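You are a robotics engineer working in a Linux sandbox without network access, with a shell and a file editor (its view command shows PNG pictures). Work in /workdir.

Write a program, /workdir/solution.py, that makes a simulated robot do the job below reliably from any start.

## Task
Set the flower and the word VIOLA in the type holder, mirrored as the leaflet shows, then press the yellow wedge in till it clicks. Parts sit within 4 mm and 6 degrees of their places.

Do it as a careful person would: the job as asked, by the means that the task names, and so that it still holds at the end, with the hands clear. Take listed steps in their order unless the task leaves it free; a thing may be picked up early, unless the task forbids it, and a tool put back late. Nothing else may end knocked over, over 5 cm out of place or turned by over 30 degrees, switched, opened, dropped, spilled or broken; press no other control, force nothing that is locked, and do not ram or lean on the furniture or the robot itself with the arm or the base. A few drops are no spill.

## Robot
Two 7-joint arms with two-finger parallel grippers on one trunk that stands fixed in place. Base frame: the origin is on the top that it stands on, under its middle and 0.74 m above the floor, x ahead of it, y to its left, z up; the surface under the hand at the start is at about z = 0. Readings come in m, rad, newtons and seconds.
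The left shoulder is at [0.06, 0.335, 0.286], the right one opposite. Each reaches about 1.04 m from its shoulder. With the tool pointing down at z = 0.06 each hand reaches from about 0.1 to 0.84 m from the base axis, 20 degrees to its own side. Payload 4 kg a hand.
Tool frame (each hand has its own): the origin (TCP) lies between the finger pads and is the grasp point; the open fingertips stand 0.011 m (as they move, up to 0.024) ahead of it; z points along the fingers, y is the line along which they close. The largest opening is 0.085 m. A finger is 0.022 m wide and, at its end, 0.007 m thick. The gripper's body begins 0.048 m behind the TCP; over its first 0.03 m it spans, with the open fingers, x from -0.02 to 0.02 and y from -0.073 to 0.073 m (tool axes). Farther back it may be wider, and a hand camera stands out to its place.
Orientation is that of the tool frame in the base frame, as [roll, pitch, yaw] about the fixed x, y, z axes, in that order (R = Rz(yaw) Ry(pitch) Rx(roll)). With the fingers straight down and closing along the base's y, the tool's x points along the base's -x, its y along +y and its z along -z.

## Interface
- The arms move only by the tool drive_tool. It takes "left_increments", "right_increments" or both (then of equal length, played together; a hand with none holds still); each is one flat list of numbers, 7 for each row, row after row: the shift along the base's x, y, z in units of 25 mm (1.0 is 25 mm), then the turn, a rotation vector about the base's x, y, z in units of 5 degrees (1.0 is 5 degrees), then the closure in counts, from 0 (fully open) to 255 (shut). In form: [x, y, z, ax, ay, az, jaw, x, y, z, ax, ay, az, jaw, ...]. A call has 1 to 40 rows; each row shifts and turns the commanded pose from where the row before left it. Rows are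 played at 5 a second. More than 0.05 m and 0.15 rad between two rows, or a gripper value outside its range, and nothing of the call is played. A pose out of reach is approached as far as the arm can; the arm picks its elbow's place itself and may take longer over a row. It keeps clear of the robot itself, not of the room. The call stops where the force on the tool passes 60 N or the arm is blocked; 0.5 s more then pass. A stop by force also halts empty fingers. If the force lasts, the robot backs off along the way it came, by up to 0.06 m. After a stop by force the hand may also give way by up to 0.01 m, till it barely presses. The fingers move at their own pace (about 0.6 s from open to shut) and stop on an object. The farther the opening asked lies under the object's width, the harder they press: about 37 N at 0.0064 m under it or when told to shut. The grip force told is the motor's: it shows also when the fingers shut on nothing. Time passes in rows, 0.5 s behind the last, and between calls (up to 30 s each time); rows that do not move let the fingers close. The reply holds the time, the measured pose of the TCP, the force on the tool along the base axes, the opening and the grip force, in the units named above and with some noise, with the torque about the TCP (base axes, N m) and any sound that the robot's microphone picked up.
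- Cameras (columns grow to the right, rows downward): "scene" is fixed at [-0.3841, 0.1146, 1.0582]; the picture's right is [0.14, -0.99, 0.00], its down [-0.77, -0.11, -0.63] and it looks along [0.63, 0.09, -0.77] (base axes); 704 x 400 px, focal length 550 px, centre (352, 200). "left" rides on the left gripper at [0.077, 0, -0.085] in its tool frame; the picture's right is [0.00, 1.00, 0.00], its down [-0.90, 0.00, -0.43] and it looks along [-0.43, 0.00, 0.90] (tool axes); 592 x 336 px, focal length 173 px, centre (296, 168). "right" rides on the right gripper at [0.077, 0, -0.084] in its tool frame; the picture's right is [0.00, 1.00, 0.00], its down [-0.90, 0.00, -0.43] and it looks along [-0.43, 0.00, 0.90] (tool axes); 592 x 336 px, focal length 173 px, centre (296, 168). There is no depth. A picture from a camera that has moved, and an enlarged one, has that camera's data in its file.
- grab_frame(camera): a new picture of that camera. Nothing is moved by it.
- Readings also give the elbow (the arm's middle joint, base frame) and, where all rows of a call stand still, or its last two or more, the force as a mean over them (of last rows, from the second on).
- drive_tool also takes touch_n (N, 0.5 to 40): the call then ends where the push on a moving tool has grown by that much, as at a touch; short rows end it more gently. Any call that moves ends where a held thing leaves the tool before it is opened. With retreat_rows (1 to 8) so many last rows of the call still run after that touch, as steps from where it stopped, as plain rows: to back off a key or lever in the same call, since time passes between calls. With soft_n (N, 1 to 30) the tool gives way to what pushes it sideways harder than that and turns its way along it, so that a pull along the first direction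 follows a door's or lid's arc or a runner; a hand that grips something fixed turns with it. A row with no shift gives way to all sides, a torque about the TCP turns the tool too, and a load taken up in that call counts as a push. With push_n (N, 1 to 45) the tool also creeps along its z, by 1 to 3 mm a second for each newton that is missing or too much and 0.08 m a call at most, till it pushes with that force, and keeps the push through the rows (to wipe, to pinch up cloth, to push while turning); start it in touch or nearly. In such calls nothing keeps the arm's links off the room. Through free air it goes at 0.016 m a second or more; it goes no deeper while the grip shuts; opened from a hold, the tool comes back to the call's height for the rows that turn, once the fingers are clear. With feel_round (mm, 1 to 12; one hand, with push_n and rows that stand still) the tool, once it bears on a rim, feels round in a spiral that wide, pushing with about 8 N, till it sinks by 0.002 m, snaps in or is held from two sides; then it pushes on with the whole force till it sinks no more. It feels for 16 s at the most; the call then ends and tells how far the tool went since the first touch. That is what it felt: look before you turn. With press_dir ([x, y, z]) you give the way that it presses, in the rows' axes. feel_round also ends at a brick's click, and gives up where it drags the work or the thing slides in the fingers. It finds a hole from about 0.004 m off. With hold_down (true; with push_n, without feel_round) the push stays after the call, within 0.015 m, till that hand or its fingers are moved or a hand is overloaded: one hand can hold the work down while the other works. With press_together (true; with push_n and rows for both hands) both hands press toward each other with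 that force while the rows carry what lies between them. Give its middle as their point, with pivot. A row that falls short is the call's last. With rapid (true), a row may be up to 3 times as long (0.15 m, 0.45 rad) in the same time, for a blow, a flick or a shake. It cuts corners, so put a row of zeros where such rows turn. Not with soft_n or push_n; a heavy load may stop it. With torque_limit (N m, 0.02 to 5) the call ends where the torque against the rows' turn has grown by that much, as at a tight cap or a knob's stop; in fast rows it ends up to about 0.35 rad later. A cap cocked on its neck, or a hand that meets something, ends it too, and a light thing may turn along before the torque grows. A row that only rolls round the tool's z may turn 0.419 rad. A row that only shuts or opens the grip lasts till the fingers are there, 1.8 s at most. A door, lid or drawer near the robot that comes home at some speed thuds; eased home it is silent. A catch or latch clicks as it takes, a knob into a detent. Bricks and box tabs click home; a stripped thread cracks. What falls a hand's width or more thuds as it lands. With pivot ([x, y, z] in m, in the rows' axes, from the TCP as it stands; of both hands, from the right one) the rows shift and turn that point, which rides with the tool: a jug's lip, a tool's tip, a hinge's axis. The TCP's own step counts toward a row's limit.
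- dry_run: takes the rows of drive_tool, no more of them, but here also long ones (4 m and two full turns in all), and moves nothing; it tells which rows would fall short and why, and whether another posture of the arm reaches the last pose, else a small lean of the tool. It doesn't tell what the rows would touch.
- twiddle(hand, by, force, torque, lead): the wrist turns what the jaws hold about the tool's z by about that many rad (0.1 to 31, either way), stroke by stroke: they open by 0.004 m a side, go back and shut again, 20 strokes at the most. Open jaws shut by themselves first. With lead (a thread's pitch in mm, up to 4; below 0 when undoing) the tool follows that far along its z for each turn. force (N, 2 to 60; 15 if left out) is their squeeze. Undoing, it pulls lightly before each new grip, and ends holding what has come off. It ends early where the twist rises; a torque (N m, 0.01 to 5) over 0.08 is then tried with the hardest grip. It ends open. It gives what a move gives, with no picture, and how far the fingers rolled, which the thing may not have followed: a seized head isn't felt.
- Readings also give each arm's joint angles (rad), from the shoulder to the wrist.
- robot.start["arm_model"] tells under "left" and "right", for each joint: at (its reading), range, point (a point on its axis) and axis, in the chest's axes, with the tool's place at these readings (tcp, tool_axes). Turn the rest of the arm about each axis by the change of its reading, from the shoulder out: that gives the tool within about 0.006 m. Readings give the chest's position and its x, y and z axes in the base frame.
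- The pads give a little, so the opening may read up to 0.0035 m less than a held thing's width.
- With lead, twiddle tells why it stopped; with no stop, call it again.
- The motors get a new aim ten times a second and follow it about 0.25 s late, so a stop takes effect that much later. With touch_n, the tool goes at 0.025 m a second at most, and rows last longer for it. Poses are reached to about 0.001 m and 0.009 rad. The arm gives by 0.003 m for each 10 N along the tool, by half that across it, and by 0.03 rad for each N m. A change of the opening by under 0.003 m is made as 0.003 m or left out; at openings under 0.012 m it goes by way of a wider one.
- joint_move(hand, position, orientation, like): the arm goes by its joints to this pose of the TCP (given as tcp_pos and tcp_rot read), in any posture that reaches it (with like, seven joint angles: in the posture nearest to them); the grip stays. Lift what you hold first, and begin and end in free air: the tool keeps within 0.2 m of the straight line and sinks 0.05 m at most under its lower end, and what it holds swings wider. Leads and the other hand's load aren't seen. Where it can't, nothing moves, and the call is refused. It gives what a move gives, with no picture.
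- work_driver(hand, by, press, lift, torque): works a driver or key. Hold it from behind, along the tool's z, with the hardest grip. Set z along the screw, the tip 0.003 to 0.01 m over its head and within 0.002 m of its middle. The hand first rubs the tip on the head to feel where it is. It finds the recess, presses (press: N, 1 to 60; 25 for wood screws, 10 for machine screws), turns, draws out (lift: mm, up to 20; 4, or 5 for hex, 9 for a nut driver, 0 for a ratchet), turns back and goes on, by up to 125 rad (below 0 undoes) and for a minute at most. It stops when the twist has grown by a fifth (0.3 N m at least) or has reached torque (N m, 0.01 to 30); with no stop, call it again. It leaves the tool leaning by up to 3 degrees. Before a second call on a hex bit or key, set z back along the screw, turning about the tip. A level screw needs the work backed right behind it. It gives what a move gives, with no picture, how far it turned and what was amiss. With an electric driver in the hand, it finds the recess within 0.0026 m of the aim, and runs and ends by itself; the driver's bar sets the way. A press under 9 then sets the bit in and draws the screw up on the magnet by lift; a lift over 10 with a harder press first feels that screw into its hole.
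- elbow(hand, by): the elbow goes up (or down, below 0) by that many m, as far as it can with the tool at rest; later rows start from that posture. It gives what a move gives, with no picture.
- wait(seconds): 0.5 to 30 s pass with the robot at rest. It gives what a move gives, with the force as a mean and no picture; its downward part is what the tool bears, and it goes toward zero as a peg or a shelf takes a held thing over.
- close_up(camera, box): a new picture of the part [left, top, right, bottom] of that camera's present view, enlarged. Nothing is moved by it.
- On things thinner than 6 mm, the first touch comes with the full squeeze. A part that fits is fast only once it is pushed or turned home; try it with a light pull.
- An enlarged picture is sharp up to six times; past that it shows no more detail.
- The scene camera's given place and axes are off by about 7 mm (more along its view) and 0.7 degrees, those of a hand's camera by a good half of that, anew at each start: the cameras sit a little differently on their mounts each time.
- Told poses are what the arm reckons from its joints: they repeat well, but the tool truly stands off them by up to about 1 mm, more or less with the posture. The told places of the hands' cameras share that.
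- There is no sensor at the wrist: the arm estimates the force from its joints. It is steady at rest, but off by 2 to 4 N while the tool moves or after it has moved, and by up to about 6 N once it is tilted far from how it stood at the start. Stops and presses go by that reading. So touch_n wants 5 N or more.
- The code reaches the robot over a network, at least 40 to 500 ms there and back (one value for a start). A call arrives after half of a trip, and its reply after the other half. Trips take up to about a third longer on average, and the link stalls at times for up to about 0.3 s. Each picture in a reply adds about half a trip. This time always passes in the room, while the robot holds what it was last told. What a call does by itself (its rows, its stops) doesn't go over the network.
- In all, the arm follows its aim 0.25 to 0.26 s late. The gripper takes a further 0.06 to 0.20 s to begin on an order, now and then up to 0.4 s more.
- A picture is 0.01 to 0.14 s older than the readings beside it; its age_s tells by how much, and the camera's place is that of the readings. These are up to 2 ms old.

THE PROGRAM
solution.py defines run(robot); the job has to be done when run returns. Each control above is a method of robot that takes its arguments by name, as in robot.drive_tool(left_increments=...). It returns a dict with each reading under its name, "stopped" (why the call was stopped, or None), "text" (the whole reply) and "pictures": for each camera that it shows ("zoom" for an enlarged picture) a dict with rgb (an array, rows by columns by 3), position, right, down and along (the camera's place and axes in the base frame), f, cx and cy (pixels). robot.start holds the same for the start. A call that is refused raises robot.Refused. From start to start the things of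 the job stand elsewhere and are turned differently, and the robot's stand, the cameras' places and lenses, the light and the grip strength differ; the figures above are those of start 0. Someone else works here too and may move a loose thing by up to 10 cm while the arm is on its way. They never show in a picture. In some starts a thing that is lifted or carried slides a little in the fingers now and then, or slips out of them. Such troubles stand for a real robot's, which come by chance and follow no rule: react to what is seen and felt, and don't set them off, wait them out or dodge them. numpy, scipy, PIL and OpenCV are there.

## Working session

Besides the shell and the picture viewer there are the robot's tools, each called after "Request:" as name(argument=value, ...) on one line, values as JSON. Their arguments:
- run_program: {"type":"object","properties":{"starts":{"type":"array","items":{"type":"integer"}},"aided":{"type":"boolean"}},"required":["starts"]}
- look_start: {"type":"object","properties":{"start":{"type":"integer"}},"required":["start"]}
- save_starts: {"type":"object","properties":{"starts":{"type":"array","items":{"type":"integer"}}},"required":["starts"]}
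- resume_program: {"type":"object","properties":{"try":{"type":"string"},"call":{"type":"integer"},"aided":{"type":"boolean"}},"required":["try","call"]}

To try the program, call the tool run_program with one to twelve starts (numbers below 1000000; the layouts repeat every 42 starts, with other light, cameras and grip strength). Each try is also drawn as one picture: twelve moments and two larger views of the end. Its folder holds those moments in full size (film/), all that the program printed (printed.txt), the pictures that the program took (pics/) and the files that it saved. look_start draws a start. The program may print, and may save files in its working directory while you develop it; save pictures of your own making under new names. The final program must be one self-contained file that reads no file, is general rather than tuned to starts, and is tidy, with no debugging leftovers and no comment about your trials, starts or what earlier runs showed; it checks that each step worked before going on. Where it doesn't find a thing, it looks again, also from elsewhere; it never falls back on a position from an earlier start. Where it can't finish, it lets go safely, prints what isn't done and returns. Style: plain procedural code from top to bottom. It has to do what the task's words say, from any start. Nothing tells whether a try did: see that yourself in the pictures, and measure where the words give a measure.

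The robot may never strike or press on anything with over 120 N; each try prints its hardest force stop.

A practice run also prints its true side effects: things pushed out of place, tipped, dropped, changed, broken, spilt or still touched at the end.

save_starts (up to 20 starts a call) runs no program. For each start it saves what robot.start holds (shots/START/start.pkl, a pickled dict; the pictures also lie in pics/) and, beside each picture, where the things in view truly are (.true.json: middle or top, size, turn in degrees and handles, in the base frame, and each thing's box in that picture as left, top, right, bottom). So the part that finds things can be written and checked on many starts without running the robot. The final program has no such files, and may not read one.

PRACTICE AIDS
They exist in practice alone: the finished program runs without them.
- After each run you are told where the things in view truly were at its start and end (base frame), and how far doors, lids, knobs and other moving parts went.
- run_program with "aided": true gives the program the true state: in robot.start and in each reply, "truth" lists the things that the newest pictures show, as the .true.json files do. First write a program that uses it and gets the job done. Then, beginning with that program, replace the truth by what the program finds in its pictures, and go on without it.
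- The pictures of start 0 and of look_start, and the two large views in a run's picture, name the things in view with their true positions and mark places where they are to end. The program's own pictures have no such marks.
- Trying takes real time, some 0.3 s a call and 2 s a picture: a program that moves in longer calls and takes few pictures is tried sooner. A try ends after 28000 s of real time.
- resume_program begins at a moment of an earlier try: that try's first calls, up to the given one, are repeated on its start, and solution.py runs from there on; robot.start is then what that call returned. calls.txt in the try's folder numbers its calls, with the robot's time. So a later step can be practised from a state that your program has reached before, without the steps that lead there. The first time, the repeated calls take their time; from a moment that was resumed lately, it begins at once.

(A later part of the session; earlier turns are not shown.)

```bash
cd /workdir && wc -l src/* && cat build.sh && cat src/a_head.py src/b_arm.py
```

```text
  138 src/a_head.py
  222 src/b_arm.py
  119 src/c_cam.py
   54 src/d_room.py
  144 src/e_parts.py
   74 src/f_holder.py
  113 src/g_search.py
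  149 src/h_plan.py
  247 src/i_work.py
   15 src/x_survey.py
   81 src/z_dev.py
 1356 total
#!/bin/bash
cd /workdir && python - "$@" <<'P'
import glob,sys
s='\n\n\n'.join(open(f).read().strip('\n') for f in sorted(glob.glob('src/[a-w]_*.py')))+'\n'
if sys.argv[1:]!=['final']: s+=open('src/z_dev.py').read()
else: s=''.join(l for l in s.splitlines(True) if 'JOB.share' not in l)
open('solution.py','w').write(s); compile(s,'s','exec'); print(len(s.splitlines()),'lines')
P
"""Sets the flower and the word VIOLA in the type holder, mirrored, and locks the line with the wedge.

The hand cameras are calibrated on their own finger pads and survey the table. Then one part after
the other is taken, measured in the hand, lowered into the channel and slid up to its neighbour.
A part that cannot go there in one move (it lies on its side, as the wedge does, or no grip suits
both places) is first set down on a free spot of the table and taken again.

Poses are 4 x 4 matrices and lengths are in metres. The holder's x points to its white dot and its
y to the top of the letters. A part's frame lies in the middle of its body and, once the part is
set, has the holder's axes.
"""
from functools import lru_cache
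from itertools import product
from types import SimpleNamespace

import cv2
import numpy as np
from scipy import ndimage
from scipy.spatial import ConvexHull
from scipy.spatial.transform import Rotation

MM, DEG = 0.001, np.pi / 180
UP = np.array([0.0, 0.0, 1.0])

# The parts: the line from the white dot on, the sizes (with the spare letters), the raised faces.
LINE = ('flower', 'V', 'I', 'O', 'L', 'A', 'wedge')
WIDTHS = {'flower': 22, 'V': 21, 'I': 12, 'O': 23, 'L': 17, 'A': 21.5, 'T': 19, 'F': 16}
HALF = {name: np.array([width / 2, 14, 12]) * MM for name, width in WIDTHS.items()}
HALF['wedge'] = np.array([8, 14, 15]) * MM
REVERSIBLE = ('I', 'O', 'wedge')
RELIEF, STROKE, BEVEL = 3 * MM, 3.5 * MM, 0.25 * MM
FACES = {
    'flower': [[(5.6 * np.sin(a) + 1.2 * np.sin(b), 5.6 * np.cos(a) + 1.2 * np.cos(b))
                for b in np.arange(5) * 90 * DEG] + [(0, 0)] for a in np.arange(5) * 72 * DEG],
    'V': [[(-6.3, 9), (0, -9.2), (6.3, 9)]],
    'I': [[(0, -9), (0, 9)]],
    'O': [[(7.7 * np.cos(a), 8.65 * np.sin(a)) for a in np.arange(17) * 22.5 * DEG]],
    'L': [[(4.7, 9), (4.7, -8.6), (-5, -8.6)]],
    'A': [[(-6.5, -9), (0, 9.2), (6.5, -9)], [(-4, -4.1), (4, -4.1)]],
    'T': [[(-6, 8.6), (6, 8.6)], [(0, 8.6), (0, -9)]],
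    'F': [[(4.2, -9), (4.2, 8.6), (-4.6, 8.6)], [(4.2, 0), (-2.3, 0)]],
    'wedge': [],
}

# The holder: the channel's floor, the top of its walls, the face of its brass stop.
FLOOR, RIM, STOP = 16 * MM, 27 * MM, 67 * MM

# The robot. Balls (x, y, z, radius in the tool frame) wrap the gripper; a finger's y counts from its pad.
HANDS = ('left', 'right')
OPEN, TIP, PAD = 85.1 * MM, 23.5 * MM, 11 * MM
FINGER_BALLS = np.array([(x, y, z, r) for x in (-7, 0, 7) for y, z, r in ((3.5, 19, 5), (5, 11, 6), (6, 2, 7))]
                        + [(0, 6, -10, 13), (0, 13, -24, 17), (0, 22, -48, 21), (0, 30, -73, 22)]) * MM
BODY_BALLS = np.array([(0, 0, -72, 32), (81, 0, -99, 20), (55, 0, -115, 12), (-40, 0, -100, 26), (56, 22, -150, 26),
                       (56, -22, -150, 26)] + [(0, 0, z, 42) for z in (-115, -150, -190, -230, -270)]) * MM
PARK = np.array([0, -0.3, 0, 1.2, 0, 1.7, 0])
LOOKOUTS = np.array([[0, -0.1, 0, 1.35, 0, 1.9, 0], [0.7, -0.1, 0, 1.7, 0, 1.7, 0], [-0.5, -0.2, 0, 1.7, 0, 1.8, 0],
                     [0.5, 0.1, 0, 1.6, 0, 2.0, 1.5], [0.3, -0.2, 0, 1.9, 0, 1.6, -1.5]])
MOUNT = np.array([[0, -0.9026, -0.4305, 0.077], [1, 0, 0, 0], [0, -0.4305, 0.9026, -0.085], [0, 0, 0, 1]])

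# Handling: the height of the look before each descent, the play of the open jaws, the gap left when lowering a block.
HOVER, PLAY, STANDOFF = 80 * MM, 9 * MM, 6 * MM

# The map of the room, the heights of what stands in it, and how far at least the leaflet leans back.
CELL, CORNER, CELLS = 0.01, np.array([-1.0, -1.5]), (240, 300)
LOW_THINGS, TALL_THINGS, LEAN = 0.066, 0.28, 0.45

# What a pixel can show, and how well that (columns) suits what should be there (rows).
TABLE, WOOD, RED, YELLOW, OTHER = range(5)
WARM = (WOOD, RED, YELLOW)
LIKENESS = np.array([[1, 0, -1, 0, 0.5], [0, 1, -0.5, 0, 0.5], [-5, -9, 10, -9, 0.5], [0, 0.5, -1, 1, 0.5]])

JOB = SimpleNamespace()


class Trouble(Exception):
    """The job cannot go on."""


# ---------------------------------------------------------------- geometry

def about(axis, angle):
    """Rotation matrices about the x, y or z axis (0, 1, 2), for one angle or an array of them."""
    cos, sin = np.cos(angle), np.sin(angle)
    matrix = np.zeros(np.shape(angle) + (3, 3))
    i, j = (axis + 1) % 3, (axis + 2) % 3
    matrix[..., axis, axis], matrix[..., i, i], matrix[..., j, j] = 1, cos, cos
    matrix[..., i, j], matrix[..., j, i] = -sin, sin
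    return matrix


def pose_of(rotation=np.eye(3), position=(0, 0, 0)):
    pose = np.zeros(np.broadcast_shapes(np.shape(rotation)[:-2], np.shape(position)[:-1]) + (4, 4))
    pose[..., :3, :3], pose[..., :3, 3], pose[..., 3, 3] = rotation, position, 1
    return pose


def twist(offset):
    """The pose of a shift and a rotation vector, given as six numbers."""
    return pose_of(Rotation.from_rotvec(offset[3:]).as_matrix(), offset[:3])


def shifted(pose, shift):
    return pose_of(pose[:3, :3], pose[:3, 3] + shift)


def apply(pose, points):
    return points @ pose[..., :3, :3].swapaxes(-1, -2) + pose[..., None, :3, 3]


def between(first, second):
    """The second pose as seen from the first."""
    return np.linalg.inv(first) @ second


def apart(first, second):
    """The distance and the angle between two poses."""
    change = between(first, second)
    return np.linalg.norm(change[:3, 3]), Rotation.from_matrix(change[:3, :3]).magnitude()


def grid(*axes):
    return np.stack(np.meshgrid(*axes, indexing='ij'), -1)


def solid(pose, half, rounding=0.0):
    """A box with rounded edges; with a half size of zero across, it is a rod or a ball."""
    return np.linalg.inv(pose), np.array(half, float), rounding


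def gaps_to(solids, points):
    """The distance from each point to the nearest of the solids."""
    nearest = np.full(points.shape[:-1], np.inf)
    for inverse, half, rounding in solids:
        outside = np.maximum(np.abs(apply(inverse, points)) - half, 0)
        nearest = np.minimum(nearest, np.linalg.norm(outside, axis=-1) - rounding)
    return nearest


# ---------------------------------------------------------------- the arms

def read_arm(model, chest):
    """An arm's joints as they lie when it points straight up, their senses and their ranges."""
    points, axes = np.vstack([model['point'], model['tcp']]), np.array(model['axis'], float)
    for i in range(7):
        back = Rotation.from_rotvec(-axes[i] * model['at'][i]).as_matrix()
        points[i + 1:] = (points[i + 1:] - points[i]) @ back.T + points[i]
        axes[i + 1:] = axes[i + 1:] @ back.T
    return SimpleNamespace(points=points + chest, sense=np.sign(axes.sum(1)), range=np.array(model['range']))


def link_frames(hand, joints):
    """For each posture, the frames of the seven joints and of the tool."""
    arm = JOB.arms[hand]
    angles = np.atleast_2d(joints) * arm.sense
    rotation, position, frames = np.eye(3), arm.points[0], []
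    for i in range(7):
        rotation = rotation @ about(1 if i % 2 else 2, angles[:, i])
        frames.append(pose_of(rotation, position))
        position = position + rotation @ (arm.points[i + 1] - arm.points[i])
    return np.stack(frames + [pose_of(rotation @ about(2, np.pi), position)], 1)


def settle(hand, joints, goal):
    """Bend each posture as little as is needed to put the tool at the goal; also tells which got there."""
    for _ in range(3):
        frames = link_frames(hand, joints)
        axes = np.stack([frames[:, i, :3, 1 if i % 2 else 2] for i in range(7)], 1) * JOB.arms[hand].sense[:, None]
        slopes = np.concatenate([np.cross(axes, frames[:, 7:, :3, 3] - frames[:, :7, :3, 3]), 0.3 * axes], 2)
        turn = 0.5 * np.cross(frames[:, 7, :3, :3], goal[:3, :3], axis=-2).sum(-1)
        miss = np.concatenate([goal[:3, 3] - frames[:, 7, :3, 3], 0.3 * turn], 1)
        square = slopes.transpose(0, 2, 1) @ slopes + 1e-4 * np.eye(6)
        joints = joints + (slopes @ np.linalg.solve(square, miss[..., None]))[..., 0]
    return joints, np.linalg.norm(miss, axis=1) < 3 * MM


def joint_room(hand, joints):
    """How far each posture is from the nearest end of a joint."""
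    ends = JOB.arms[hand].range
    return np.minimum(joints - ends[:, 0], ends[:, 1] - joints).min(1)


def ball_joint_angles(rotation, side):
    """The turns about z, y and z that make up each rotation, with the middle one to the given side."""
    return np.column_stack([np.arctan2(side * rotation[:, 1, 2], side * rotation[:, 0, 2]),
                            side * np.arccos(np.clip(rotation[:, 2, 2], -1, 1)),
                            np.arctan2(side * rotation[:, 2, 1], -side * rotation[:, 2, 0])])


def postures(hand, goal):
    """The postures that put the tool at the goal, with the elbow swung round in steps."""
    arm = JOB.arms[hand]
    upper, fore, last = np.diff(arm.points[1::2, 2])
    span = goal[:3, 3] - last * goal[:3, 2] - [*arm.points[0, :2], arm.points[1, 2]]
    reach = np.linalg.norm(span)
    if not upper - fore < reach < upper + fore - 0.01:
        return np.zeros((0, 7))
    bend = np.arccos((reach ** 2 - upper ** 2 - fore ** 2) / (2 * upper * fore))
    lift = np.arctan2(fore * np.sin(bend), upper + fore * np.cos(bend))
    shoulder = (about(2, np.arctan2(span[1], span[0])) @ about(1, np.arccos(span[2] / reach))
                @ about(2, np.arange(-84, 85, 12) * DEG) @ about(1, -lift))
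    wrist = (shoulder @ about(1, bend)).transpose(0, 2, 1) @ goal[:3, :3] @ about(2, np.pi)
    joints = np.vstack([np.column_stack([ball_joint_angles(shoulder, a), np.full(len(shoulder), bend),
                                         ball_joint_angles(wrist, b)]) for a, b in product((1, -1), (1, -1))])
    joints, there = settle(hand, joints * arm.sense, goal)
    return joints[there & (joint_room(hand, joints) > 0.04)]


def tool_balls(gap):
    fingers = FINGER_BALLS + [0, gap / 2, 0, 0]
    return np.vstack([fingers, fingers * [1, -1, 1, 1], BODY_BALLS])


def rod(start, end, radius):
    along = np.subtract(end, start)
    rotation = Rotation.align_vectors([along], [UP])[0].as_matrix()
    return solid(pose_of(rotation, start + along / 2), (0, 0, np.linalg.norm(along) / 2), radius)


def robot_solids(other, joints):
    """What an arm has to keep clear of: the mast, both arm bases and the other arm in this posture."""
    solids = [rod((0, 0, 0), (0, 0, 0.05), 0.047), solid(pose_of(position=(-0.02, 0, 0.097)), (0.09, 0.026, 0.009)),
              rod((-0.005, 0, 0.1), (-0.2, 0, 1), 0.02)]
    for arm in JOB.arms.values():
        shoulder = np.array([*arm.points[0, :2], arm.points[1, 2]])
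        solids += [rod(shoulder * [1, 1, 0], shoulder, 0.048), solid(pose_of(position=shoulder), (0, 0, 0), 0.07)]
    corners = link_frames(other, joints)[0, 1::2, :3, 3]
    return solids + [rod(*corners[i:i + 2], radius) for i, radius in enumerate((0.07, 0.07, 0.1))]


def on_map(layer, points):
    cells = np.clip(((points[..., :2] - CORNER) / CELL).astype(int), 0, np.array(CELLS) - 1)
    return layer[cells[..., 0], cells[..., 1]]


def clearance(hand, joints, gap, floor, robot):
    """For each posture, the room left round the arm beyond the safety margins; below 0 it is not safe."""
    frames, balls = link_frames(hand, joints), tool_balls(gap)
    shoulder, elbow, wrist = (frames[:, i, None, :3, 3] for i in (1, 3, 5))
    steps = np.linspace(0.25, 1, 4)[:, None]
    tool = apply(frames[:, 7], balls[:, :3])
    centres = np.concatenate([shoulder + (elbow - shoulder) * steps[1:], elbow + (wrist - elbow) * steps, tool], 1)
    radii = np.concatenate([[0.065, 0.07, 0.09, 0.07, 0.06, 0.055, 0.06], balls[:, 3]])
    heights = centres[..., 2] - radii
    upper_arm = [solid(frames[:, 2], (0, 0, 0.21), 0.05)]
    feet = centres - LEAN * np.minimum(centres[..., 2:], TALL_THINGS) * JOB.back
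    to_tall = np.maximum(on_map(JOB.to_tall, centres), on_map(JOB.to_tall, feet) / np.hypot(1, LEAN))
    return np.min([(gaps_to(robot, centres) - radii).min(1) - 0.006,
                   (gaps_to(upper_arm, tool) - balls[:, 3]).min(1) - 0.006,
                   (on_map(JOB.to_wall, centres) - radii).min(1) - 0.01,
                   np.maximum(to_tall - radii, heights - TALL_THINGS).min(1) - 0.005,
                   np.where(heights.min(1) > floor, 1, -1)], 0)


def route(hand, goal):
    """Postures to pass through on the way to a goal posture, or None."""
    def room(joints):
        return clearance(hand, joints, gap_of(hand), LOW_THINGS, robot)

    def free(first, last):
        way = room(np.linspace(first, last, int(np.abs(last - first).max() / 0.04) + 2))
        return way.min() >= min(way[0], 0) - 3 * MM

    start, robot = joints_of(hand), robot_solids(other_hand(hand), joints_of(other_hand(hand)))
    if free(start, goal):
        return [goal]
    middle, random = (start + goal) / 2, np.random.default_rng(0)
    vias = middle + random.uniform(0, 0.9, (600, 1)) * (PARK - middle + random.normal(0, 0.7, (600, 7)))
    vias = vias[(joint_room(hand, vias) > 0.1) & (room(vias) > 0.02)]
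    firsts, lasts = [], []
    for via in vias[np.argsort(np.linalg.norm(vias - start, axis=1) + np.linalg.norm(vias - goal, axis=1))]:
        from_start, to_goal = free(start, via), free(via, goal)
        if from_start and to_goal:
            return [via, goal]
        firsts, lasts = firsts + [via] * int(from_start), lasts + [via] * int(to_goal)
    return next(([first, last, goal] for first, last in product(firsts[:15], lasts[:15]) if free(first, last)), None)


# ---------------------------------------------------------------- moving

def other_hand(hand):
    return HANDS[1 - HANDS.index(hand)]


def joints_of(hand):
    return np.array(JOB.reading[hand + '_joint angles'])


def gap_of(hand):
    return JOB.reading[hand + '_finger_gap']


def tool_pose(hand):
    return pose_of(Rotation.from_euler('xyz', JOB.reading[hand + '_tcp_rot']).as_matrix(), JOB.reading[hand + '_tcp_pos'])


def note_move(hand, reply, goal):
    """Keep the readings after a move, and the pose that the next rows start from; tells how far the goal still is."""
    JOB.reading = reply
    JOB.clicked |= 'snap' in reply['text'] or 'heard: click' in reply['text']
    miss = apart(tool_pose(hand), goal)[0]
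    JOB.aims[hand] = tool_pose(hand) if reply['stopped'] or miss > 4 * MM else goal
    return miss


def rows_to(hand, goal, step):
    """The rows of drive_tool for a straight move to the goal."""
    now = JOB.aims[hand]
    shift, turn = goal[:3, 3] - now[:3, 3], Rotation.from_matrix(goal[:3, :3] @ now[:3, :3].T).as_rotvec()
    count = int(max(min(np.linalg.norm(shift) / step, 35), np.linalg.norm(turn) / 0.1)) + 1
    return np.r_[shift / count / 0.025, turn / count / (5 * DEG), JOB.closure[hand]].tolist() * count


def drive(hand, goal, step=0.02, **options):
    """Move the tool straight to the goal; tells how far from it the tool stopped."""
    return note_move(hand, JOB.robot.drive_tool(**{hand + '_increments': rows_to(hand, goal, step)}, **options), goal)


def in_reach(hand, goal):
    return 'fall short' not in JOB.robot.dry_run(**{hand + '_increments': rows_to(hand, goal, 0.02)})['text']


def set_jaws(hand, gap):
    closure = round(255 * (1 - gap / OPEN))
    if closure != JOB.closure[hand]:
        JOB.closure[hand] = closure
        note_move(hand, JOB.robot.drive_tool(**{hand + '_increments': [0, 0, 0, 0, 0, 0, closure]}), JOB.aims[hand])


def travel(hand, goal):
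    """Take the arm to a goal posture, in hops short enough to stay on the checked way."""
    if np.abs(joints_of(hand) - goal).max() < 0.03:
        return True
    way = route(hand, goal)
    for via in way or []:
        start = joints_of(hand)
        hops = int(np.abs((via - start) * [1, 1, 1, 1, 1, 1, 0.6]).max()) + 1
        for joints in np.linspace(start, via, hops + 1)[1:]:
            pose = link_frames(hand, joints)[0, 7]
            try:
                reply = JOB.robot.joint_move(hand=hand, position=pose[:3, 3].tolist(), like=joints.tolist(),
                                             orientation=Rotation.from_matrix(pose[:3, :3]).as_euler('xyz').tolist())
            except JOB.robot.Refused:
                return False
            if note_move(hand, reply, pose) > 0.01 or reply['stopped']:
                return False
    return way is not None


def rise(hand, height):
    """Lift the tool straight up until it is at least so high."""
    now = JOB.aims[hand]
    if now[2, 3] < height - 2 * MM:
        drive(hand, shifted(now, (height - now[2, 3]) * UP))


def park(hand):
    rise(hand, 0.1)
    return travel(hand, PARK)
```

```bash
cd /workdir && cat src/c_cam.py src/d_room.py src/e_parts.py
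```

```text
# ---------------------------------------------------------------- the cameras

def look(hand, box=None):
    """A picture of a hand's camera, whole or enlarged, with the poses of the camera and of the tool."""
    if box is None:
        picture = JOB.robot.grab_frame(camera=hand)['pictures'][hand]
    else:
        picture = JOB.robot.close_up(camera=hand, box=[round(float(edge)) for edge in box])['pictures']['zoom']
    axes = np.column_stack([picture['right'], picture['down'], picture['along']])
    tool = pose_of(Rotation.from_matrix(axes @ MOUNT[:3, :3].T).as_matrix(), JOB.reading[hand + '_tcp_pos'])
    return SimpleNamespace(hand=hand, rgb=picture['rgb'], tool=tool, pose=tool @ JOB.mounts[hand], f=picture['f'],
                           centre=np.array([picture['cx'], picture['cy']]))


def look_at(hand, point, width):
    """A picture enlarged so that it spans about this width at the point."""
    lens = JOB.robot.start['pictures'][hand]
    size = np.array(lens['rgb'].shape[1::-1])
    seen = apply(np.linalg.inv(tool_pose(hand) @ JOB.mounts[hand]), point)[0]
    half = size / 2 * np.clip(lens['f'] * width * np.linalg.norm(seen) / seen[2] ** 2 / size[0], 1 / 6, 1)
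    middle = np.clip([lens['cx'], lens['cy']] + lens['f'] * seen[:2] / seen[2], half, size - half)
    return look(hand, [*(middle - half), *(middle + half)])


def project(view, points):
    seen = (points - view.pose[:3, 3]) @ view.pose[:3, :3]
    return view.centre + view.f * seen[..., :2] / np.maximum(seen[..., 2:], 1e-3)


def on_plane(view, pixel, point, normal=UP):
    """Where the ray through a pixel meets the plane through a point."""
    eye, ray = view.pose[:3, 3], view.pose[:3, :3] @ np.append(pixel - view.centre, view.f)
    return eye + ray * ((point - eye) @ normal) / (ray @ normal)


def pixel_size(view, point):
    return (point - view.pose[:3, 3]) @ view.pose[:3, 2] / view.f


def sample(image, pixels):
    """The image's values at these pixels, and 0 outside it."""
    values = [ndimage.map_coordinates(layer, [pixels[..., 1] - 0.5, pixels[..., 0] - 0.5], order=1)
              for layer in np.atleast_3d(np.float32(image)).transpose(2, 0, 1)]
    return np.stack(values, -1) if image.ndim == 3 else values[0]


def pieces(start, end, count):
    """An edge cut into short pieces, without its very ends."""
    points = start + np.subtract(end, start) * np.linspace(0.14, 0.86, count + 1)[:, None]
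    return np.stack([points[:-1], points[1:]], 1)


def normals_of(ends):
    along = ends[..., 1, :] - ends[..., 0, :]
    return along[..., ::-1] * [-1, 1] / (np.linalg.norm(along, axis=-1, keepdims=True) + 1e-9)


def best_on_edges(view, edges, poses, blur, handicaps=0):
    """Of many poses, the one that lays the edges best on the picture's."""
    image = cv2.GaussianBlur(np.sqrt(np.float32(view.rgb)), (0, 0), blur)
    ends = project(view, apply(poses, edges.reshape(-1, 3))).reshape(len(poses), -1, 2, 2)
    middles, normals = ends.mean(2), normals_of(ends)
    slopes = sum(sample(cv2.Sobel(image, -1, 1 - i, i), middles) * normals[..., i, None] for i in (0, 1))
    return poses[(np.minimum(np.linalg.norm(slopes, axis=2) * blur / 5, 1).sum(1) - handicaps).argmax()]


def find_edges(view, ends, reach):
    """For each piece of an edge, the strongest edge of the picture beside it, and how clear that is."""
    normals, across = normals_of(ends), np.arange(-reach - 2.5, reach + 2.6, 0.5)
    pixels = np.linspace(ends[:, 0], ends[:, 1], 12, axis=1)[:, :, None] + normals[:, None, None] * across[:, None]
    inside = ((pixels > 1) & (pixels < np.array(view.rgb.shape[1::-1]) - 1)).all((1, 2, 3))
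    profile = sample(np.sqrt(np.float32(view.rgb)), pixels).mean(1)
    slope = np.linalg.norm(ndimage.gaussian_filter1d(profile, 2, axis=1, order=1), axis=2)
    peak = slope[:, 5:-5].argmax(1) + 5
    before, top, after = (slope[np.arange(len(ends)), peak + i] for i in (-1, 0, 1))
    clear = inside & (top >= before) & (top >= after) & (top > 0.04)
    offset = across[peak] + np.where(clear, 0.25 * (before - after) / (before - 2 * top + after - 1e-9), 0)
    return ends.mean(1) + normals * offset[:, None], normals, clear * np.minimum(top / 0.2, 1), inside


def fit_edges(view, edges, pose, spread, reach):
    """Move a pose, within its spread (shift and turn, own axes), till the edges lie on the picture's.

    The edges are sought up to reach (pixels) away. Also tells what share of those in view were found.
    """
    offset, middles, spread = np.zeros(6), edges.mean(1), np.maximum(spread, 1e-6)
    for reach in np.geomspace(max(reach, 2), 2, 5):
        found, normals, clear, inside = find_edges(view, project(view, apply(pose @ twist(offset), edges)), reach)
        for _ in range(3):
            trials = pose @ np.array([twist(offset + change) for change in 1e-5 * np.eye(7, 6, -1)])
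            misses = ((project(view, apply(trials, middles)) - found) * normals).sum(2)
            miss, slopes = misses[0], (misses[1:] - misses[0]) / 1e-5
            weights = 4 * clear / (1 + (miss / (0.3 * reach)) ** 2)
            offset -= np.linalg.solve(slopes * weights @ slopes.T + np.diag(spread ** -2),
                                      slopes @ (weights * miss) + offset / spread ** 2)
    return pose @ twist(offset), ((clear > 0) & (np.abs(miss) < 1.2)).sum() / max(inside.sum(), 1)


def pad_edges():
    """The edges of the open finger pads and of the palm, in the tool frame."""
    edges = [((11, 44.6, -25.4), (11, 44.6, 9.1), 5), ((11, 49.85, -25.4), (11, 49.85, 9.1), 5),
             ((11, 44.6, -25.4), (11, 49.85, -25.4), 1), ((11, 44.6, 9.06), (11, 49.85, 9.06), 1),
             ((-9.95, 42.6, -25.4), (-9.95, 42.6, 7), 5), ((-8, 42.6, 11.17), (8, 42.6, 11.17), 2),
             ((9.21, 9, -47.21), (9.21, 14.5, -47.21), 2)]
    one_side = np.concatenate([pieces(*edge) for edge in edges]) * MM
    return np.concatenate([one_side, one_side * [1, -1, 1]])


def calibrate(hand):
    """Find how a camera truly sits on its mount, from where it sees the open fingers."""
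    view = look(hand, (160, 182, 432, 336))
    edges, steps = apply(np.linalg.inv(MOUNT), pad_edges()), np.arange(-12, 12.1, 0.8) * MM
    rough = best_on_edges(view, edges, view.pose @ pose_of(position=grid(steps, steps, steps).reshape(-1, 3)), 2)
    pose, share = fit_edges(view, edges, rough, np.array([4, 4, 4, 7, 7, 7]) * MM, 5)
    if share > 0.7:
        JOB.mounts[hand] = MOUNT @ between(pose, view.pose)
    return share > 0.7


# ---------------------------------------------------------------- colours and the room

def chroma(view):
    """For each pixel, the logarithms of red over green and of green over blue."""
    logs = np.log(cv2.GaussianBlur(np.float32(view.rgb), (0, 0), 0.7) + 6)
    return logs[..., :2] - logs[..., 1:]


def learn_tint(view):
    """Take the table's colour in this camera from the stretch in front of the robot."""
    spots = grid(np.linspace(0.15, 0.4, 30), np.linspace(-0.25, 0.25, 50), [0])
    JOB.tints[view.hand] = np.median(sample(chroma(view), project(view, spots)).reshape(-1, 2), 0)


def materials(view):
    """For each pixel, what it shows, going by its colour beside the table's."""
    if not hasattr(view, 'materials'):
        red, yellow = (chroma(view) - JOB.tints[view.hand]).transpose(2, 0, 1)
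        warm = (red + yellow > 0.5) & (view.rgb.max(2) > 20)
        view.materials = np.select([warm & (red - yellow > 0.7), warm & (yellow > 0.56), warm, np.hypot(red, yellow) < 0.16],
                                   [RED, YELLOW, WOOD, TABLE], OTHER)
    return view.materials


def disc(radius):
    return cv2.getStructuringElement(cv2.MORPH_ELLIPSE, (2 * radius + 1, 2 * radius + 1))


def bare_table(view):
    """The wide stretches of table in a picture."""
    table = cv2.morphologyEx(np.uint8((materials(view) == TABLE) & (view.rgb[..., 1] > 30)), cv2.MORPH_OPEN, disc(2))
    _, labels, stats, _ = cv2.connectedComponentsWithStats(table)
    return table * (stats[labels, cv2.CC_STAT_AREA] > 5000)


def map_room(views):
    """Map how far each spot is from the table's edges, the walls, tall things and things of any kind.

    The table's edge nearest to the robot is open; the others count as walls. Wide patches where no
    view shows the table count as tall things.
    """
    cells = grid(*(CORNER[i] + (np.arange(CELLS[i]) + 0.5) * CELL for i in (0, 1)), [0])[:, :, 0]
    bare = np.any([sample(bare_table(view), project(view, cells)) > 0.5 for view in views], 0)
    corners = cv2.boxPoints(cv2.minAreaRect(np.float32(cells[bare][:, :2])))
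    normals = normals_of(np.stack([corners, np.roll(corners, -1, 0)], 1))
    normals *= np.sign(((corners.mean(0) - corners) * normals).sum(1))[:, None]
    inside = ((cells[:, :, None, :2] - corners) * normals).sum(3)
    front = on_map(inside, np.zeros(3)).argmin()
    JOB.back, JOB.to_edge, JOB.to_wall = np.append(normals[front], 0), inside.min(2), np.delete(inside, front, 2).min(2)
    feet = [solid(pose_of(position=arm.points[0] * [1, 1, 0]), (0, 0, 0), 0.12) for arm in JOB.arms.values()]
    hidden = np.uint8(~bare & (JOB.to_edge > 0) & (gaps_to(feet + [solid(pose_of(), (0, 0, 0), 0.12)], cells) > 0))
    tall = hidden & cv2.dilate(cv2.erode(hidden, disc(5)), disc(8))
    JOB.to_tall = ndimage.distance_transform_edt(tall == 0) * CELL
    JOB.to_thing = ndimage.distance_transform_edt(bare) * CELL
# ---------------------------------------------------------------- recognising the parts

@lru_cache(maxsize=None)
def model_of(name):
    """A part's corners, faces and edges, and the outlines of its raised face."""
    x, y, z = HALF[name]
    rings = [(5 * MM, 12.4 * MM, -z), (x, y, -8 * MM), (x, y, z)] if name == 'wedge' else [(x, y, -z), (x, y, z)]
    rings = np.array(rings)[:, None] * [(1, 1, 1), (-1, 1, 1), (-1, -1, 1), (1, -1, 1)]
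    rings -= BEVEL * np.sign(rings)
    corners = rings.reshape(-1, 3)
    ends = [(ring[i - 1], ring[i]) for ring in rings for i in range(4)] + list(zip(corners, corners[4:]))
    face = np.zeros((300, 300), np.uint8)
    for stroke in FACES[name]:
        cv2.polylines(face, [np.int32(np.array(stroke) * 10 + 150)], False, 1, round(STROKE / MM * 10))
    outlines = [(cv2.approxPolyDP(outline, 2, True)[:, 0] - 150) * 0.1 * MM
                for outline in cv2.findContours(face, cv2.RETR_LIST, cv2.CHAIN_APPROX_NONE)[0]]
    relief = [[np.column_stack([outline, np.full(len(outline), z + height)]) for outline in outlines]
              for height in (RELIEF / 3, RELIEF)]
    strokes = (np.argwhere(cv2.erode(face, disc(10)))[:, ::-1] - 150) * 0.1 * MM
    strokes = np.column_stack([strokes, np.full(len(strokes), z + RELIEF)])[::len(strokes) // 8 + 1]
    return SimpleNamespace(corners=corners, faces=ConvexHull(corners).equations, relief=relief, strokes=strokes,
                           points=np.vstack([corners, *relief[1]]),
                           edges=np.concatenate([pieces(a, b, int(np.linalg.norm(b - a) / (7 * MM)) + 1) for a, b in ends]))


def height_of(name, rotation):
    """How far a part's middle lies above its lowest point."""
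    return -(model_of(name).points @ rotation[2]).min()


def part_solid(name, pose):
    relief = 0 if name == 'wedge' else RELIEF / 2
    return solid(pose @ pose_of(position=relief * UP), HALF[name] + relief * UP)


def sketch(canvas, view, name, pose):
    """Draw the materials that a part would show."""
    def pixels(points):
        return np.int32((project(view, apply(pose, points)) - 0.5) * 16)

    model = model_of(name)
    body = [([cv2.convexHull(pixels(model.corners))], YELLOW if name == 'wedge' else WOOD)]
    relief = [([pixels(outline) for outline in layer], RED) for layer in model.relief if layer]
    face_in_view = between(pose, view.pose)[2, 3] > HALF[name][2]
    for outlines, material in body + relief if face_in_view else relief + body:
        cv2.fillPoly(canvas, outlines, material, shift=4)
    return canvas


def known_parts():
    """The parts whose places are known, loose or set."""
    return [*JOB.places.items(), *((name, JOB.holder @ pose) for name, pose in JOB.set.items())]


def sketch_known(canvas, view):
    """Draw the brass stop and the known parts, the nearest last."""
    if JOB.holder is not None:
        brass = apply(JOB.holder, grid((STOP, 80 * MM), (-15 * MM, 15 * MM), (FLOOR, RIM)).reshape(-1, 3))
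        cv2.fillPoly(canvas, [cv2.convexHull(np.int32(project(view, brass)))], YELLOW)
    for name, pose in sorted(known_parts(), key=lambda part: -apart(view.pose, part[1])[0]):
        if between(view.pose, pose)[2, 3] > 0.04:
            sketch(canvas, view, name, pose)
    return canvas


def matches(view, point, guesses, reach, grain):
    """Shift each guess (name, pose) across the line of sight till its colours suit the picture best.

    Gives (score, name, pose), the best first. What the known parts explain is no gain to a guess.
    """
    eye, margin = view.pose[:3, 3], int(reach / grain)
    rotation = Rotation.align_vectors([point - eye], [view.pose[:3, 2]])[0].as_matrix() @ view.pose[:3, :3]
    size = 2 * (int(0.028 / grain) + margin)
    patch = SimpleNamespace(pose=pose_of(rotation, eye), f=np.linalg.norm(point - eye) / grain, centre=np.full(2, size / 2))
    steps = (np.arange(size) + 0.5 - size / 2) * grain
    pixels = project(view, point + grid(steps, steps)[..., ::-1] @ rotation[:, :2].T) - 0.5
    seen = ndimage.map_coordinates(materials(view), [pixels[..., 1], pixels[..., 0]], order=0, cval=OTHER)
    behind = sketch_known(np.zeros((size, size), np.uint8), patch)
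    gains = np.float32(LIKENESS[1:, seen] - LIKENESS[behind, seen]).transpose(1, 2, 0) * grain ** 2
    found = []
    for name, pose in guesses:
        drawn = sketch(np.zeros_like(behind), patch, name, pose)[margin:size - margin, margin:size - margin]
        scores = cv2.matchTemplate(gains, np.eye(4, 3, -1, np.float32)[drawn], cv2.TM_CCORR)
        _, score, _, place = cv2.minMaxLoc(scores)
        found.append((score, name, shifted(pose, rotation[:, :2] @ (np.array(place) - margin) * grain)))
    return sorted(found, key=lambda match: -match[0])


def agreement(view, name, pose):
    """The share of a part's body, and of its raised face, that shows the right colour; the lesser of the two."""
    drawn, seen = sketch(np.zeros(view.rgb.shape[:2], np.uint8), view, name, pose), materials(view)
    return min(np.mean(seen[drawn == material] == material) for material in (WOOD, RED, YELLOW)
               if (drawn == material).sum() > 0.05 * np.count_nonzero(drawn)) if drawn.any() else 0


def in_sight(view, points, solids):
    """Which of the points are hidden neither by the solids nor by the known parts or the fingers."""
    pad = gap_of(view.hand) / 2 / MM
    gripper = [((0, pad + 8, 4), (11, 7, 19)), ((0, pad + 24, -40), (20, 22, 25)), ((0, 30, -90), (20, 30, 43))]
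    solids = solids + [solid(pose, HALF[name] - BEVEL) for name, pose in known_parts()] + [
        solid(view.tool @ pose_of(position=np.multiply(middle, (1, side, 1)) * MM), np.multiply(half, MM))
        for (middle, half), side in product(gripper, (-1, 1))]
    rays = view.pose[:3, 3] - points
    rays /= np.linalg.norm(rays, axis=1, keepdims=True)
    return gaps_to(solids, points[:, None] + rays[:, None] * np.arange(1, 110, 2)[:, None] * MM).min(1) > 0


def visible_edges(view, name, pose):
    """Those of a part's edges that the camera can see."""
    model = model_of(name)
    middles = model.edges.mean(1)
    nudged = middles + 1e-3 * (between(pose, view.pose)[:3, 3] - middles)
    outside = (nudged @ model.faces[:, :3].T + model.faces[:, 3]).max(1) > 0.01 * MM
    return model.edges[outside & in_sight(view, apply(pose, middles), holder_solids())]


def fit_part(view, name, pose, spread):
    """Lay a part's edges on the picture's."""
    edges = visible_edges(view, name, pose)
    if len(edges) < 4:
        return pose, 0
    return fit_edges(view, edges, pose, spread, 1.5 * MM / pixel_size(view, pose[:3, 3]))


def recognise(view, point, kinds, support):
    """Which of the kinds (name, resting turn) lies near the point at this height, and how: (score, name, pose)."""
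    def resting(name, rotation, through):
        return pose_of(rotation, on_plane(view, project(view, through), (support + height_of(name, rotation)) * UP))

    guesses = [(name, resting(name, rotation, point)) for name, rest in kinds
               for rotation in about(2, np.arange(0, 360, 10) * DEG) @ rest]
    best = []
    for _, name, pose in matches(view, point, guesses, 12 * MM, 0.7 * MM):
        if len(best) < 5 and all(name != old or apart(pose, where)[1] > 25 * DEG for old, where in best):
            best.append((name, resting(name, pose[:3, :3], pose[:3, 3])))
    fitted = []
    for name, pose in best:
        upward = np.abs(pose[2, :3])
        pose, share = fit_part(view, name, pose, np.r_[3 * MM * (1 - upward), 0.1 * upward])
        score = matches(view, best[0][1][:3, 3], [(name, pose)], 1 * MM, 0.25 * MM)[0][0]
        fitted.append((score + 200 * MM ** 2 * share, name, pose))
        JOB.share2 = getattr(JOB, 'share2', []) + [(round(score*1e6), round(float(share),2))]  # JOB.share
    JOB.share = fitted
    return max(fitted, key=lambda fit: fit[0])
```

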